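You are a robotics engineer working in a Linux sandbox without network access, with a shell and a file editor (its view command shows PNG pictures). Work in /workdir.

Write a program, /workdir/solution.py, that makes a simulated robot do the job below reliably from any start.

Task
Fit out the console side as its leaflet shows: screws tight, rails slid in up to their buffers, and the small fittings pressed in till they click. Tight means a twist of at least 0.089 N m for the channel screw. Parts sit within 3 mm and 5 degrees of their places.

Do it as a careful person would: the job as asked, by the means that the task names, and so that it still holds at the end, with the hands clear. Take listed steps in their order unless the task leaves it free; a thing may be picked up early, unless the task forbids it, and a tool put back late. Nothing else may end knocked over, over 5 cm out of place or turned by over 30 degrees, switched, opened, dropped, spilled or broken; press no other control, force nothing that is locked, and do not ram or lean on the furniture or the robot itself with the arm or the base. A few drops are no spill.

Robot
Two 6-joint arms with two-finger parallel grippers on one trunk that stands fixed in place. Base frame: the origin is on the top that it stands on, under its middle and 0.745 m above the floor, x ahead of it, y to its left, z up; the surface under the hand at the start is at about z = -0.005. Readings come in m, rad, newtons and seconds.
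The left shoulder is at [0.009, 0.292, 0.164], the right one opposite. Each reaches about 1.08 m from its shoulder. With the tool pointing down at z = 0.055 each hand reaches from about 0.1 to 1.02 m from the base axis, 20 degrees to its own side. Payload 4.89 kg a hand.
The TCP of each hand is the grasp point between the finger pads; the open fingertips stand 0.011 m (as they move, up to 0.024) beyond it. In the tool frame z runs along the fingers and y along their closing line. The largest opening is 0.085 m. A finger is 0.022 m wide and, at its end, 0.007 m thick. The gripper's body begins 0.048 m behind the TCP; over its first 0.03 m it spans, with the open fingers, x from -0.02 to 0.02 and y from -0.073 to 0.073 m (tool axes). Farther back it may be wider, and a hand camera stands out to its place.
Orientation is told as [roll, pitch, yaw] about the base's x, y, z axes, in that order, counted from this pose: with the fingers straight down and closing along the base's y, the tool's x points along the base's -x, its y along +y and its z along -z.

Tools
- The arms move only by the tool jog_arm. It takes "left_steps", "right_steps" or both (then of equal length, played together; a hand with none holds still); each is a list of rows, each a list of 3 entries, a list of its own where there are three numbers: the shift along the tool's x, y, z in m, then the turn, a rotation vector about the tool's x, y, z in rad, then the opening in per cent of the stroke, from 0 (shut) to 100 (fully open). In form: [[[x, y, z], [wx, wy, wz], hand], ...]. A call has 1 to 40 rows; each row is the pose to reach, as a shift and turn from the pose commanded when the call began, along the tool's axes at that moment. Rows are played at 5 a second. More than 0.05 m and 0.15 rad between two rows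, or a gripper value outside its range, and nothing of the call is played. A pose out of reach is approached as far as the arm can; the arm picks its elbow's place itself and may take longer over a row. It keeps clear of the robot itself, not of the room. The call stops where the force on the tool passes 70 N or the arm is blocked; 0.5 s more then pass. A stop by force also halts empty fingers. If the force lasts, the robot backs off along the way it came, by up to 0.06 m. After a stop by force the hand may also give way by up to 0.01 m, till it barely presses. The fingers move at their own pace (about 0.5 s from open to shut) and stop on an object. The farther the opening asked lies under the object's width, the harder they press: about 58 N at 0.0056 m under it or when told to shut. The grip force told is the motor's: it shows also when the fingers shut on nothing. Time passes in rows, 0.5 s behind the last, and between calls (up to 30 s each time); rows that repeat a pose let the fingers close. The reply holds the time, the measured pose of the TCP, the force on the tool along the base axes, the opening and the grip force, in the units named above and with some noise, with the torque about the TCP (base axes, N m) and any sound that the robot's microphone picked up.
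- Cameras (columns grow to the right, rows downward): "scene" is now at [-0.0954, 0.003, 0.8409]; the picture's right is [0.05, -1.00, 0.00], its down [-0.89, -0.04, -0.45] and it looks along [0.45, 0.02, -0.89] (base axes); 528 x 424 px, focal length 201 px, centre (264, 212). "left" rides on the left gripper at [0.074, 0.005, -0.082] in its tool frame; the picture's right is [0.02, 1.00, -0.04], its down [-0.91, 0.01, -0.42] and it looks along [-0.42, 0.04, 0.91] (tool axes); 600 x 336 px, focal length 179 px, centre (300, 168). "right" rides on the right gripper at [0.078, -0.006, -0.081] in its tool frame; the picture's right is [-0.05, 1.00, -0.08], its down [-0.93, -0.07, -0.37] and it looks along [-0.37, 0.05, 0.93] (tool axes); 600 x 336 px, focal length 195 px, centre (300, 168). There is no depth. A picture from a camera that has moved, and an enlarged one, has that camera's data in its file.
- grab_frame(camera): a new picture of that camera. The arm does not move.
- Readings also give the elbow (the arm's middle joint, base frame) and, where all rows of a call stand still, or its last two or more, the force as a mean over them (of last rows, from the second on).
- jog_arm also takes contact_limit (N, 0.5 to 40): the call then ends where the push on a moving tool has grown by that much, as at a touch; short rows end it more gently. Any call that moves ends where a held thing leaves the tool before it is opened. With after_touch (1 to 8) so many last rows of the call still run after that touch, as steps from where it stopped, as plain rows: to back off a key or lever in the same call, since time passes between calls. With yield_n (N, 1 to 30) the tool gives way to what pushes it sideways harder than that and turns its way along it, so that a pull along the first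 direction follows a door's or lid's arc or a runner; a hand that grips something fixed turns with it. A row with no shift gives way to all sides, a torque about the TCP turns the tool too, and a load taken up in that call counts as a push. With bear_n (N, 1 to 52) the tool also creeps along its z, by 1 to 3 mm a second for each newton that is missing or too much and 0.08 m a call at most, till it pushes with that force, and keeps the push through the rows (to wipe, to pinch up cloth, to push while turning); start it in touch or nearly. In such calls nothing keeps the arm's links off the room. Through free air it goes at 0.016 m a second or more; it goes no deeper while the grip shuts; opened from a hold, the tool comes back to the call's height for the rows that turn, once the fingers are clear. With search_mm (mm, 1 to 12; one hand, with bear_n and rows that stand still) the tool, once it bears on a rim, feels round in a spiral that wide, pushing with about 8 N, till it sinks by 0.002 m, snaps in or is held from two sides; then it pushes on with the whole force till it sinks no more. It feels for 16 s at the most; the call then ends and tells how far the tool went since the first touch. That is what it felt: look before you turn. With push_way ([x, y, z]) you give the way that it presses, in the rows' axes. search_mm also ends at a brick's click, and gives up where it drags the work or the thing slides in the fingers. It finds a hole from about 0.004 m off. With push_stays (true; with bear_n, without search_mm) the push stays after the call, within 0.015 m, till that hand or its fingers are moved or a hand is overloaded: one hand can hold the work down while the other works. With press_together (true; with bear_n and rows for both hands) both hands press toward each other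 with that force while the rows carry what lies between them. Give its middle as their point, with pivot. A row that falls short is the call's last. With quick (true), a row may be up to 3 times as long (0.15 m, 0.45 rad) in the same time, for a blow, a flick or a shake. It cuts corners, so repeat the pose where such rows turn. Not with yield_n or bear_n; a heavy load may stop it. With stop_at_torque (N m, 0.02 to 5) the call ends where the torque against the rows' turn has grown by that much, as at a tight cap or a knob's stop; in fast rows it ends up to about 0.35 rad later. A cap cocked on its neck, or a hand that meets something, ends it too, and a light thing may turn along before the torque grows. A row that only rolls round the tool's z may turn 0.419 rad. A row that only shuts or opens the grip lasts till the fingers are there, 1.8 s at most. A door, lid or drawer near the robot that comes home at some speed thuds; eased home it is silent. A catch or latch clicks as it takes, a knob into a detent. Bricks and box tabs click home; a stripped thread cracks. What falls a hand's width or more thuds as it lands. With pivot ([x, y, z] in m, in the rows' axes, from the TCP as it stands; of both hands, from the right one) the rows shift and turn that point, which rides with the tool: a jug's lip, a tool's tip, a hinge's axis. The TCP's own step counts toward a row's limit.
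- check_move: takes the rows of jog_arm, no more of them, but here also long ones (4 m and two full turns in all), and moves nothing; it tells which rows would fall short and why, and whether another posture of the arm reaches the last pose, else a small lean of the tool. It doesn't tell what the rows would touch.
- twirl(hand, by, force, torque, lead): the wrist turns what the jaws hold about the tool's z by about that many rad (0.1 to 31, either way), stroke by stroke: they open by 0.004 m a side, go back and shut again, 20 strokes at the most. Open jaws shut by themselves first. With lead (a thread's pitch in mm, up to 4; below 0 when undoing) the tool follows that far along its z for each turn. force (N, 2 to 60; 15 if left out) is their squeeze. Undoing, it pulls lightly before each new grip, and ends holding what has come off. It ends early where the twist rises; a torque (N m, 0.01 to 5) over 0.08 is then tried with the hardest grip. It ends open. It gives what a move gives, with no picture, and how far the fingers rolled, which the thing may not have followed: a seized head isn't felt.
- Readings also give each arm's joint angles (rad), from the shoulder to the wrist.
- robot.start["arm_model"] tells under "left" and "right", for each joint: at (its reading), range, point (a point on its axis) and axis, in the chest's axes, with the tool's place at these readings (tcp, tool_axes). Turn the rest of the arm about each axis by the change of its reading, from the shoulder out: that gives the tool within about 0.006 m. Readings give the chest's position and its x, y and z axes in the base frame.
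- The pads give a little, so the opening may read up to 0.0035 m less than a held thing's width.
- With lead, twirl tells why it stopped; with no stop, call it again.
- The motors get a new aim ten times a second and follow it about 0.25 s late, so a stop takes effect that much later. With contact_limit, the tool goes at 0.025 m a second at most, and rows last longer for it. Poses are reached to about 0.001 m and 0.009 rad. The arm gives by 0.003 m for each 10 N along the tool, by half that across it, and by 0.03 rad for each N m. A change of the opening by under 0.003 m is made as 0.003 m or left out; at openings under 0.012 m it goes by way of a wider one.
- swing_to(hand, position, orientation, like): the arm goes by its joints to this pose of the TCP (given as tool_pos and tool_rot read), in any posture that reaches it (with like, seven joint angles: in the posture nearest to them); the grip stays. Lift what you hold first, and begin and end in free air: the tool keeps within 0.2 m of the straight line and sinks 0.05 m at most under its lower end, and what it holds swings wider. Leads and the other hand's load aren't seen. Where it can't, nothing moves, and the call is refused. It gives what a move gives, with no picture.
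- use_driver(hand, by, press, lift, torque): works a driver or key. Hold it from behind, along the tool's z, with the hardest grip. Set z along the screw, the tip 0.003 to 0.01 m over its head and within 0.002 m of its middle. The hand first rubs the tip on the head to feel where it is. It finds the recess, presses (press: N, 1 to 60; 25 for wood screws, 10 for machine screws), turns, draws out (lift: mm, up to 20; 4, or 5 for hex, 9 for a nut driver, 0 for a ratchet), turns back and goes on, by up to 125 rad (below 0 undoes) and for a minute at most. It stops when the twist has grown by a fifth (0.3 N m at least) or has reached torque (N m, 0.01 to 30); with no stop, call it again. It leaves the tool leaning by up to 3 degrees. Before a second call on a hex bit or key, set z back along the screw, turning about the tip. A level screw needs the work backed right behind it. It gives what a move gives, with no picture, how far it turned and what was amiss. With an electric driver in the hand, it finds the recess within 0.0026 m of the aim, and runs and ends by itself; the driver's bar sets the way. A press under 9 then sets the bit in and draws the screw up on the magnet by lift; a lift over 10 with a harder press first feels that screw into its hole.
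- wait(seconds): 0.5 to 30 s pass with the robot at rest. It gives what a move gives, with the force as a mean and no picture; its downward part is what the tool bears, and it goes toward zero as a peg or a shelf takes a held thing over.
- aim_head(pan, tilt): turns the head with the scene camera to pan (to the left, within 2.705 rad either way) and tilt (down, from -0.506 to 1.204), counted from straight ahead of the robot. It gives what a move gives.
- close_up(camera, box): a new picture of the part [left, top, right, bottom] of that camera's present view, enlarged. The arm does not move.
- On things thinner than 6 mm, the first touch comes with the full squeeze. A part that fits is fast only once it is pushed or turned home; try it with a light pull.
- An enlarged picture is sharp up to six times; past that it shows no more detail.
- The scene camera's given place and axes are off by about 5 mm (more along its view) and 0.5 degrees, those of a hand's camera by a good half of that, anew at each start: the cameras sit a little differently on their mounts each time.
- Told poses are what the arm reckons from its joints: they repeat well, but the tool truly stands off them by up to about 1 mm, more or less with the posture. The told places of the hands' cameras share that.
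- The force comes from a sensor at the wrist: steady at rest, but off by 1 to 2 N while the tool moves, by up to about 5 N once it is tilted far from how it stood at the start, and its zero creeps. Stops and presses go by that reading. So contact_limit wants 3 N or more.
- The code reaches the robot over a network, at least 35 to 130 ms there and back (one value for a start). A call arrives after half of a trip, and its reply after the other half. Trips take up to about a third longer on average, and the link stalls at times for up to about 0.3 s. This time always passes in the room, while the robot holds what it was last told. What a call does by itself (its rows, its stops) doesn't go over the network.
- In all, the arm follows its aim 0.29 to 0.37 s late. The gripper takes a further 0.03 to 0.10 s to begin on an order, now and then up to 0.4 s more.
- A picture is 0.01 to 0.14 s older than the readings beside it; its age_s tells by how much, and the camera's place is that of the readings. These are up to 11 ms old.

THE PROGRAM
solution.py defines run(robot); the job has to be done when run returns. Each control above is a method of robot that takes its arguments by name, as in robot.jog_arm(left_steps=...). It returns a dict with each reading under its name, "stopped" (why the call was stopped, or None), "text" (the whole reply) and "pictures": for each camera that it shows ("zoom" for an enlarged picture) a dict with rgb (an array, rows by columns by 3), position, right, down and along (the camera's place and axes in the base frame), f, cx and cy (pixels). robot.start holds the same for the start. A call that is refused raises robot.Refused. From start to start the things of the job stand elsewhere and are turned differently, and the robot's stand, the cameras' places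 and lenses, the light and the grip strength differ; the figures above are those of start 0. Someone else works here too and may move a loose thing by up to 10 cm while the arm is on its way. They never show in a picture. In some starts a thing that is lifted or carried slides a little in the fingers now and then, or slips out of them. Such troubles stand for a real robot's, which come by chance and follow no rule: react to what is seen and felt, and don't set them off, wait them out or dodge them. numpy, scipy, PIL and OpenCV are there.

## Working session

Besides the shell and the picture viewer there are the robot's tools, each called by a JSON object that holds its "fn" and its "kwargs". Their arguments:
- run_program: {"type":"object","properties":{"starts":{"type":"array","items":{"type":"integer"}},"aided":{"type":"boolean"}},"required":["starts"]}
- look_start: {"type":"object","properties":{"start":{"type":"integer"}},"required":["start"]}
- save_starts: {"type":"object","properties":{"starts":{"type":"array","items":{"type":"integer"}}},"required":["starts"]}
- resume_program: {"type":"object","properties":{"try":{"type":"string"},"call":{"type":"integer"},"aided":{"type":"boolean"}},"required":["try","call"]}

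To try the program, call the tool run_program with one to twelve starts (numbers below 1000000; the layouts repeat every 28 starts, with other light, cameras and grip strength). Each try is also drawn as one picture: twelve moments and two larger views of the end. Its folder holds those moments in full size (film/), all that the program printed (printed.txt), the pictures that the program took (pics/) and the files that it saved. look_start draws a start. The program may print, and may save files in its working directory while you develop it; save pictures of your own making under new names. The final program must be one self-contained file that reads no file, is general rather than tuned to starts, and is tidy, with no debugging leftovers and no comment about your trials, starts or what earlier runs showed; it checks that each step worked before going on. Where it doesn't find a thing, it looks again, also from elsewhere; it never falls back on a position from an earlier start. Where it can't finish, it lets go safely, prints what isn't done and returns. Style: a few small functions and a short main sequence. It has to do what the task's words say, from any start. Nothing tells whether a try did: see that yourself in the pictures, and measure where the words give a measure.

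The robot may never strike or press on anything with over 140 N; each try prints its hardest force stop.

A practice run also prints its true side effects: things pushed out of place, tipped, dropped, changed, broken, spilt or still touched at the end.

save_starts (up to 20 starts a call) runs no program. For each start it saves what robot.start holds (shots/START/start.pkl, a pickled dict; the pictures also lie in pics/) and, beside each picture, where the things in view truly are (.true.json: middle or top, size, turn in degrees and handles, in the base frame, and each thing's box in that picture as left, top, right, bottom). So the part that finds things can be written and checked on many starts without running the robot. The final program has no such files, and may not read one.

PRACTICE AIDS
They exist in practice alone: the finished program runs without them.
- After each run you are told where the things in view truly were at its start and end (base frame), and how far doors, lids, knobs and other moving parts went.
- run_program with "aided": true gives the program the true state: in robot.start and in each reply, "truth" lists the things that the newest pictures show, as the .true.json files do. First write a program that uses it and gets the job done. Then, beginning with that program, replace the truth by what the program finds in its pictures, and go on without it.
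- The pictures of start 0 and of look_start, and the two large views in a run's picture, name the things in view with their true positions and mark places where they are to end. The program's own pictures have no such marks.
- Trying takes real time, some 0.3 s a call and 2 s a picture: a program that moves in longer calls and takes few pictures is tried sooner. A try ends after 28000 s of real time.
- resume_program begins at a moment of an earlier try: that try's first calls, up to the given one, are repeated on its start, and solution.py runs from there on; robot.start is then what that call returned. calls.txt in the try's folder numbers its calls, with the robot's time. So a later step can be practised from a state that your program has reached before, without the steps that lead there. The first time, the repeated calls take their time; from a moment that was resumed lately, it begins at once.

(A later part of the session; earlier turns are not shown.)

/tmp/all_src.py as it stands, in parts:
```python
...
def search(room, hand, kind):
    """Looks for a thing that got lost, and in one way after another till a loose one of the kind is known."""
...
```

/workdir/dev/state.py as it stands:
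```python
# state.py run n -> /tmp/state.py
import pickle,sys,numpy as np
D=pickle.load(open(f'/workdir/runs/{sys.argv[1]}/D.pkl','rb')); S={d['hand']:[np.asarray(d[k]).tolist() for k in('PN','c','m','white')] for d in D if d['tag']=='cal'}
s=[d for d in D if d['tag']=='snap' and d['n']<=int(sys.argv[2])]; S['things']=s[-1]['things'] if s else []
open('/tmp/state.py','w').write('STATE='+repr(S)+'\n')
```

View /workdir/runs/077_start500/film.png

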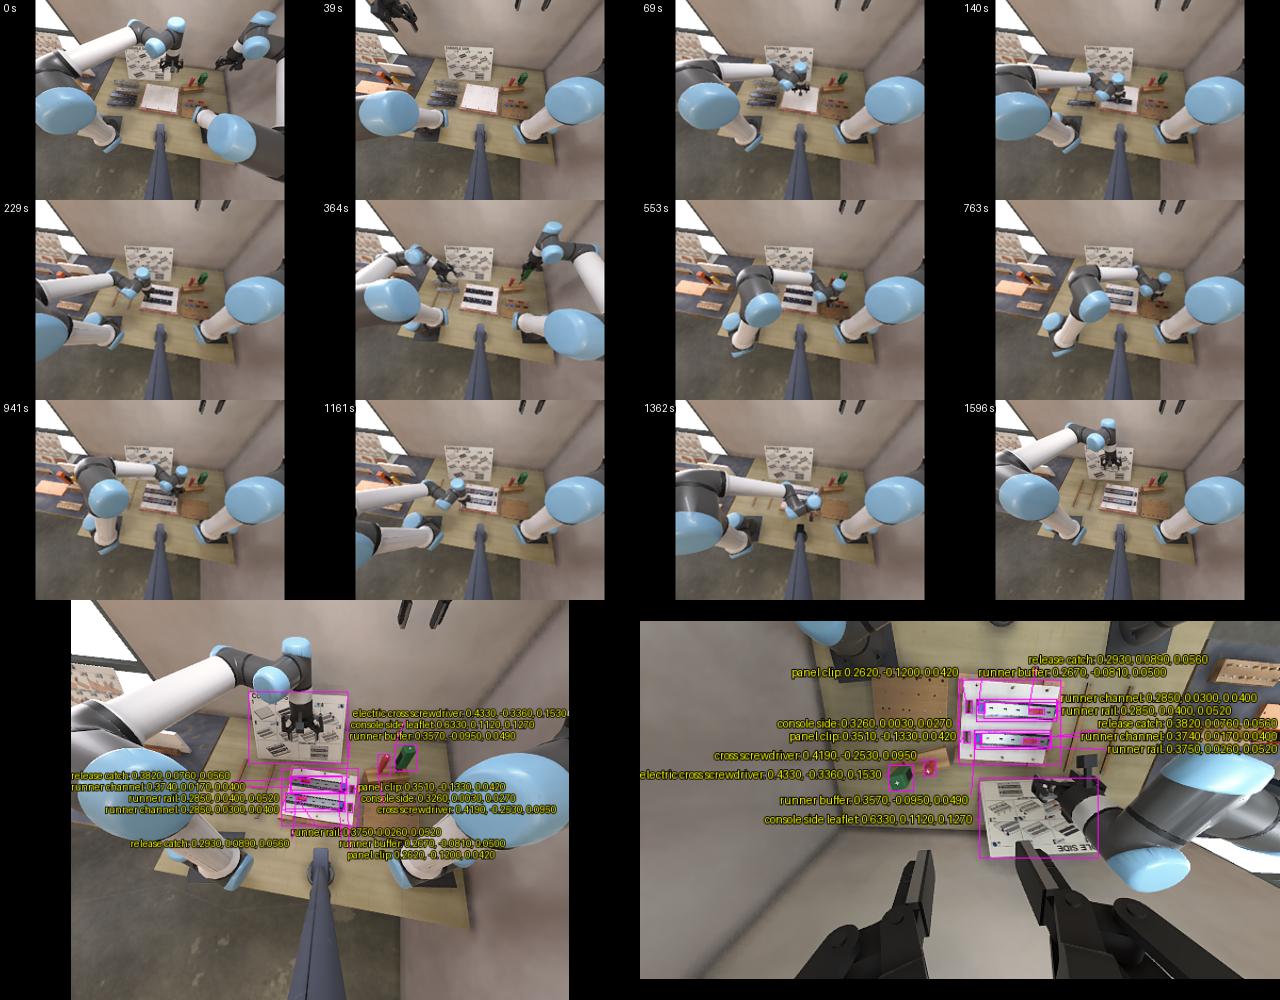

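```bash
cd /workdir && ls runs/077_start500/pics | tail -8; python3 - <<'E'
from PIL import Image
im=Image.open('runs/077_start500/film/11_1596s.png'); print(im.size)
E
cat dev/state2.py | head -50; cat dev/common.py; cat dev/log.py
```

```text
966_zoom.json
966_zoom.png
969_zoom.json
969_zoom.png
994_zoom.json
994_zoom.png
996_zoom.json
996_zoom.png
(640, 400)
# state2.py run  -> /tmp/state.py from a PLAIN run's pictures (all but the last N dowels fitted)
exec(open('/workdir/dev/off.py').read())
run=sys.argv[1]; num=lambda f:int(re.search(r'(\d+)_\w+.png',f)[1])
def pic(f):
    p=json.load(open(f[:-4]+'.json')); p['rgb']=np.array(Image.open(f).convert('RGB')); return p
Q={c:[f for f in sorted(glob.glob(f'runs/{run}/pics/*_{c}.png'),key=num) if num(f)>0] for c in('left','right','scene','zoom')}
class R:
    def grab_frame(camera): return dict(pictures={camera:pic(Q[camera].pop(0))})
    def close_up(camera,box): return dict(pictures={'zoom':pic(Q['zoom'].pop(0))})
rough,white=find_panel(R); S={}
for name in('right','left'):
    class H:
        robot=R; mount=pose=np.eye(4)
        def move(*a):pass
        def settle():pass
    H.name=name; calibrate(H,rough); rough=H.panel; S[name]=[H.panel.tolist(),H.correction.tolist(),None,white.tolist()]; print(six(H.panel),to_six(H.correction))
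S['things']=[(k.name,(rough@s).tolist(),True,0) for k in SEATS for s in SEATS[k]][:-int(sys.argv[2])]
open('/tmp/state.py','w').write('STATE='+repr(S)+'\n')
# ---- dev helpers
import pickle as _pk
from PIL import Image as _Im
np.set_printoptions(precision=2,suppress=True,linewidth=200)
TRUTH={}
def things(r):
    t=r.get('truth')
    return [] if t is None else (t['things'] if isinstance(t,dict) else t)
def extra(r):
    return ' | '.join(l for l in r['text'].split('\n') if not l.startswith(('time:','left_','right_','chest','head pan','left joints','right joints','stops so far')))
def six(p): return np.r_[p[:3,3],Rotation.from_matrix(p[:3,:3]).as_euler('xyz',degrees=True)]
def savepic(name,v): _Im.fromarray(v.rgb.astype(np.uint8)).save(name+'.png')
def pack(v): return dict(rgb=v.rgb.astype(np.uint8),f=v.f,centre=v.centre,size=v.size,told=v.told,pose=v.pose)
class Spy:
    def __init__(s,robot): s._r=robot; s.start=robot.start; s.Refused=robot.Refused; s.T=list(things(robot.start)); s.n=0; s.now=[]
    def __getattr__(s,k):
        f=getattr(s._r,k)
        def g(**kw):
            s.n+=1
            r=f(**kw)
            if r.get('pictures'):
                s.now=things(r)
                for x in s.now:
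                    s.T=[y for y in s.T if not (y['name']==x['name'] and norm(np.array(y['centre'])-x['centre'])<.006)]+[x]
            return r
        return g
    def where(s,name):
        return [shift(*1000*np.array(x['centre']))@turn(z=x['yaw']) for x in sorted(s.T,key=lambda x:x['centre'][0] if 'runner' in name and 'buf' not in name else -x['centre'][1]) if x['name']==name]
VERBOSE=[0]
_jog=Hand.jog
def _vjog(s,*poses,**kw):
    r=_jog(s,*poses,**kw)
    e=to_six(inv(poses[-1])@s.pose); x=extra(s.reply)
    if VERBOSE[0]>1 or (VERBOSE[0] and (x or norm(e[:3])>1.3 or norm(e[3:])>.8 or len(kw)>1)):
        print(' #%d'%s.robot.n,s.name[0],six(s.pose)[[0,1,2,5]].round(1),'e',e.round(1),'F',s.read('contact_force'),'w',round(s.width,1),{k:v for k,v in kw.items() if k!='step'} or '',x.replace('the force on the tool changed by as much as was asked; the commanded pose now lies on the row\'s line, as far along as the tool got','touch')[:330])
    return r
Hand.jog=_vjog
def start0(robot):
    robot=Spy(robot); L,R=Hand.__new__(Hand),Hand.__new__(Hand)
    for h,n in((L,'left'),(R,'right')):
        r=robot.wait(seconds=.5); r['pictures']=robot.grab_frame(camera=n)['pictures']; robot.start=r; h.__init__(robot,n)
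        h.opening=h.width if h.read('finger_force')<5 else 0; h.opening=min(h.opening,85)
    L.correction=from_six([-0.2,.55,.6,-.04,-.18,-.16]); R.correction=from_six([-1.48,.9,-3,.13,.15,-.3])
    return robot,L,R,shift(321.5,49.45,36.4)@turn(z=-91.24)
def grasp_at(x,tip,width,lean=0,side=0):
    return shift(x,0,tip+6*abs(np.sin(np.radians(lean))))@turn(y=lean)@turn(z=side)@shift(z=tip_reach(width))@DOWN
# ---- logging wrappers (development only)
import sys as _sys, traceback as _tb
TN={CHANNEL:('runner channel',3.75),RAIL:('runner rail',13),SCREW:('channel screw',8),BUFFER:('runner buffer',10.5),CATCH:('release catch',5),CLIP:('panel clip',5),DOWEL:('fluted dowel',15),DRIVER:('electric cross screwdriver',153),BIT:('electric cross screwdriver',153)}
_L=[]; _D=[]; _S={}
import time as _time; _t0=_time.time()
def log(*a): _L.append('#%d '%_S['r'].n+' '.join(str(x) for x in a))
def note(*a): log('!!',*a); print('#%d'%_S['r'].n,*a)
def _r(v,n=1): return '['+' '.join('%.*f'%(n,x) for x in v)+']'
def _truth(kind,P):
    T=[(shift(*1000*np.array(t['centre']))@turn(z=t['yaw']-90*(kind is CLIP)),t['tilt']) for t in _S['r'].now if kind in TN and t['name']==TN[kind][0]]
    if not T: return ''
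    Q,t=min(T,key=lambda t:gap(t[0],P)[0]); e=to_six(inv(P@shift(z=TN[kind][1]))@Q)
    return 'true'+_r(e[[0,1,2,5]] if kind.turns!=ROUND else e[:3])+'t%d'%t
_refit=refit
def refit(kind,views,guess,frame,*spread):
    P,q=_refit(kind,views,guess,frame,*spread); who=_sys._getframe(1).f_code.co_name.replace('<genexpr>','spot')
    log(' ',who,kind.name,'%.2f'%q,_r(to_six(inv(guess)@P)),_truth(kind,P))
    _D.append(dict(tag=who,n=_S['r'].n,kind=kind.name,v=[dict(pack(v),rgb=cv2.imencode('.png',np.clip(v.rgb,0,255).astype(np.uint8))[1],screens=v.screens) for v in views],guess=guess,frame=frame,spread=spread,P=P,q=q,T=_S['r'].now,L=_S['left'].pose,R=_S['right'].pose))
    return P,q
_find=find
def find(kind,views,panel,grounds,rest,count):
    F=_find(kind,views,panel,grounds,rest,count); log(' find',kind.name,*['%.2f'%q+_r(apply(inv(panel),P[:3,3])[:2],0) for P,q in sorted(F,key=lambda r:-r[1])[:9] if q>.3])
    _D.append(dict(tag='find',n=_S['r'].n,kind=kind.name,v=[dict(pack(view),rgb=cv2.imencode('.png',np.clip(view.rgb,0,255).astype(np.uint8))[1],screens=view.screens) for view in views],PN=panel,grounds=grounds,rest=rest,count=count,F=F,T=_S['r'].now))
    return F
_hi=Hand.__init__
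def _hinit(s,robot,name): _hi(s,robot,name); _S[name]=s
Hand.__init__=_hinit
def _ljog(s,*poses,**kw):
    r=_jog(s,*poses,**kw); x=extra(s.reply).replace('the force on the tool changed by as much as was asked; the commanded pose now lies on the row\'s line, as far along as the tool got','touch')
    o={k:v for k,v in kw.items() if k in('bear_n','search_mm','contact_limit')}
    if x or o: log('   jog',s.name[0],_r(apply(inv(s.panel if s.panel is not None else np.eye(4)),(s.load_pose if s.load else s.pose)[:3,3])),'F',_r(s.read('contact_force'),0),'w%.1f'%s.width,*['%s=%s'%(k[:4],v) for k,v in o.items()],x[:260])
    if r and 'as much as' not in r and 'search_mm' not in kw or 'leant' in x or 'thud' in x: note('STOP',x[:120])
    return r
Hand.jog=_ljog
_ti=Trouble.__init__
def _tinit(s,*a): _ti(s,*a); note('TROUBLE',str(a[0])[:100])
Trouble.__init__=_tinit
def _wrap(name,f):
    g=globals()[name]
    def w(*a,**k):
        r=g(*a,**k); f(r,*a,**k); return r
    globals()[name]=w
def _p(P):
    P=inv(_S['left'].panel)@P; return _r([*P[:3,3],np.degrees(np.arccos(np.clip(P[2,2],-1,1))),np.degrees(np.arctan2(P[1,2],P[0,2])) if abs(P[2,2])<.999 else heading(P)],0)
_wrap('plan_grasp',lambda r,room,hand,kind,*a:note('no plan',kind.name) if not r[0] else log('PLAN',kind.name,'at',_p(r[0].pose),'tool',_p(r[0].pose@r[0].hold@DOWN),'c%.0f w%.0f'%(r[0].cost,r[0].width),'goal',_p(r[1]),'tool',_p(r[1]@r[0].hold@DOWN)))
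def _ap(r,room,kind,views,point):
    log('LOCATE',kind.name,'%.2f'%r[1],*([] if r[0] is None else [_p(r[0]),_truth(kind,r[0])])); keep('any',*views,what=kind.name,point=point,P=r[0],q=r[1]); _snap(room)
_wrap('any_pose',_ap)
_wrap('shows_hole',lambda r,*a:log('hole',r))
_wrap('changes',lambda r,room,*a:log('CHANGES',*['%.1f'%s+_r(six(inv(room.panel)@p)[[0,1,2]],0) for p,s in r[:3]]))
_wrap('take',lambda r,room,hand,g:r or note('not taken',g.thing.kind.name,'w%.1f'%hand.width,g.thing in room.things))
_wrap('calibrate',lambda r,hand,panel:(log('cal',hand.name,_r(six(hand.panel)),_r(to_six(inv(panel)@hand.panel)),hand.white),_D.append(dict(tag='cal',hand=hand.name,PN=hand.panel,c=hand.correction,m=hand.mount,white=hand.white))))
_wrap('find_driver',lambda r,room,*a:log('bench',*[t.kind.name+_r(six(t.pose)[[0,1,5]],0) for t in room.things]))
_wrap('height_over',lambda r,*a:log('   height %.1f'%r))
_run=run
def run(robot):
    robot=_S['r']=Spy(robot); ud=robot._r.use_driver
    def use_driver(**k):
        robot.n+=1; r=ud(**k); log('   driver',extra(r)[:300],r['right_ft_torque']); return r
    robot.use_driver=use_driver
    try: (globals().get('trial') or _run)(robot)
    except Exception: note(_tb.format_exc()[-500:])
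    finally:
        open('log.txt','w').write('\n'.join(_L)+'\n'); _pk.dump(_D,open('D.pkl','wb')); print('calls',robot.n,'cpu %.0f real %.0f'%(_time.process_time(),_time.time()-_t0))
def _snap(room):
    _S['room']=room
    _D.append(dict(tag='snap',n=_S['r'].n,kind='',things=[(t.kind.name,t.pose.round(4).tolist(),t.fitted,t.margin) for t in room.things],load={h:_S[h].load and (_S[h].load.kind.name,_S[h].load.pose.round(5).tolist()) for h in('left','right')}))
_fp=fit_part
def fit_part(room,hand,kind,seat): _snap(room); log('PART',kind.name); return _fp(room,hand,kind,seat)
_ts=tighten_screws
def tighten_screws(room,*a): _snap(room); log('PART driver'); return _ts(room,*a)
def restore(robot):
    K={k.name:k for k in list(SEATS)+[DRIVER,STAND,LEAFLET]}; H=[]
    for n in('left','right'):
        r=robot.wait(seconds=.5); r['pictures']=robot.grab_frame(camera=n)['pictures']; robot.start=r; h=Hand(robot,n); H.append(h)
        h.opening=min(85,h.width) if h.read('finger_force')<5 else 0
        h.panel,h.correction,h.mount,h.white=[h.mount if x is None else np.array(x) for x in STATE[n]]
    room=Room(H[0].panel)
    def ortho(p): p=np.array(p); p[:3,:3]=Rotation.from_matrix(p[:3,:3]).as_matrix(); return p
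    room.things=[Thing(K[k],ortho(p),f,m) for k,p,f,m in STATE['things']]
    return room,*H
def keep(tag,*vs,**k): _D.append(dict(tag=tag,n=_S['r'].n,kind='',v=[dict(pack(v),rgb=cv2.imencode('.png',np.clip(v.rgb,0,255).astype(np.uint8))[1],screens=v.screens) for v in vs],T=_S['r'].now,**k))
def _tp(): return [_r(to_six(inv(_S['left'].panel)@shift(*1000*np.array(t['centre'])))[:2]) for t in _S['r'].now if t['name']=='console side']
_wrap('follow_panel',lambda r,room,hand,*o:log('FOLLOW',_r(six(hand.panel)[[0,1,5]]),'true',*_tp()))
TN[STAND]=('tool block',29)
_note=note
def note(*a):
    _S['notes']=_S.get('notes',0)+1
    (_note if _S['notes']<8 else lambda *a:log('!!',*a))(*a)
```

```bash
cd /workdir && python3 - <<'E'
from PIL import Image, ImageDraw
import glob,re,json
import numpy as np
num=lambda f:int(re.search(r'(\d+)_\w+.png',f)[1])
sheet=Image.new('RGB',(4*480,3*400))
for i,s in enumerate(range(500,512)):
    F=sorted(glob.glob(f'runs/077_start{s}/pics/*.png'),key=num)
    print(s,[f.split('/')[-1] for f in F[-4:]])
    im=Image.open(F[-1]).convert('RGB'); im.thumbnail((480,400)); ImageDraw.Draw(im).text((4,4),str(s),fill='red')
    sheet.paste(im,(i%4*480,i//4*400))
sheet.save('/tmp/end077.png')
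E
```

```text
500 ['1051_zoom.png', '1059_zoom.png', '1080_zoom.png', '1083_zoom.png']
501 ['901_zoom.png', '909_zoom.png', '930_zoom.png', '933_zoom.png']
502 ['896_zoom.png', '904_zoom.png', '925_zoom.png', '928_zoom.png']
503 ['970_zoom.png', '978_zoom.png', '1000_zoom.png', '1003_zoom.png']
504 ['869_zoom.png', '877_zoom.png', '899_zoom.png', '902_zoom.png']
505 ['872_zoom.png', '881_zoom.png', '901_zoom.png', '904_zoom.png']
506 ['871_zoom.png', '879_zoom.png', '902_zoom.png', '905_zoom.png']
507 ['836_zoom.png', '844_zoom.png', '865_zoom.png', '868_zoom.png']
508 ['870_zoom.png', '878_zoom.png', '900_zoom.png', '903_zoom.png']
509 ['870_zoom.png', '881_zoom.png', '903_zoom.png', '906_zoom.png']
510 ['868_zoom.png', '876_zoom.png', '887_zoom.png', '890_zoom.png']
511 ['815_zoom.png', '823_zoom.png', '846_zoom.png', '849_zoom.png']
```

View /tmp/end077.png

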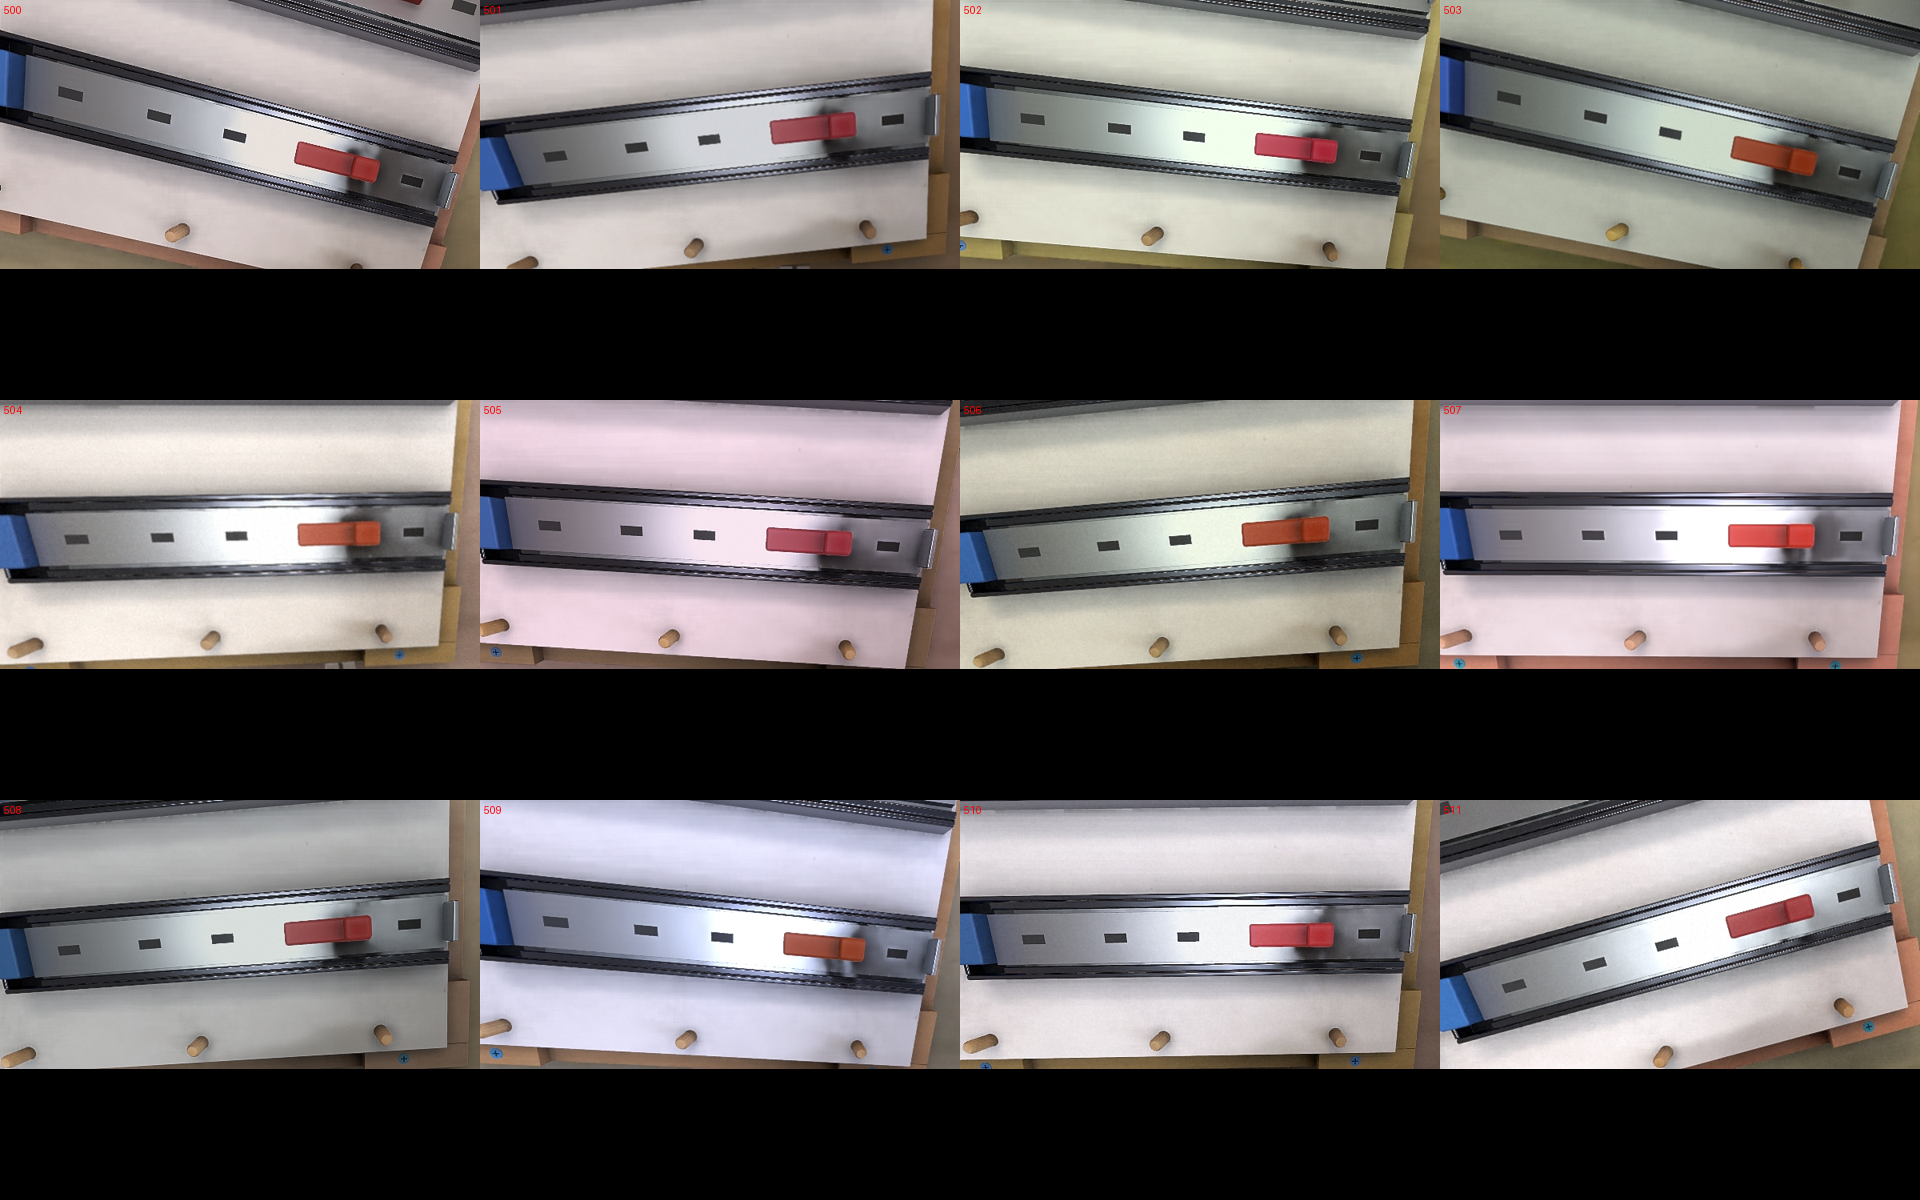

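```bash
cd /workdir && python3 - <<'E'
from PIL import Image, ImageDraw
import glob,re
num=lambda f:int(re.search(r'(\d+)_\w+.png',f)[1])
sheet=Image.new('RGB',(1600,1300))
for i,s in enumerate((500,511)):
    im=Image.open(f'runs/077_start{s}/film.png').convert('RGB')
    box=(860,660,1080,790) if s==500 else (820,650,1060,792)
    sheet.paste(im.crop(box).resize((800,473),Image.LANCZOS),(i*800,0))
    F=sorted(glob.glob(f'runs/077_start{s}/pics/*.png'),key=num)
    for j,f in enumerate(F[-3:-1]):
        p=Image.open(f).convert('RGB'); p=p.resize((730,int(730*p.size[1]/p.size[0]))); sheet.paste(p,(i*800,480+j*410))
sheet.save('/tmp/end077b.png')
E
```

```text
(no output)
```

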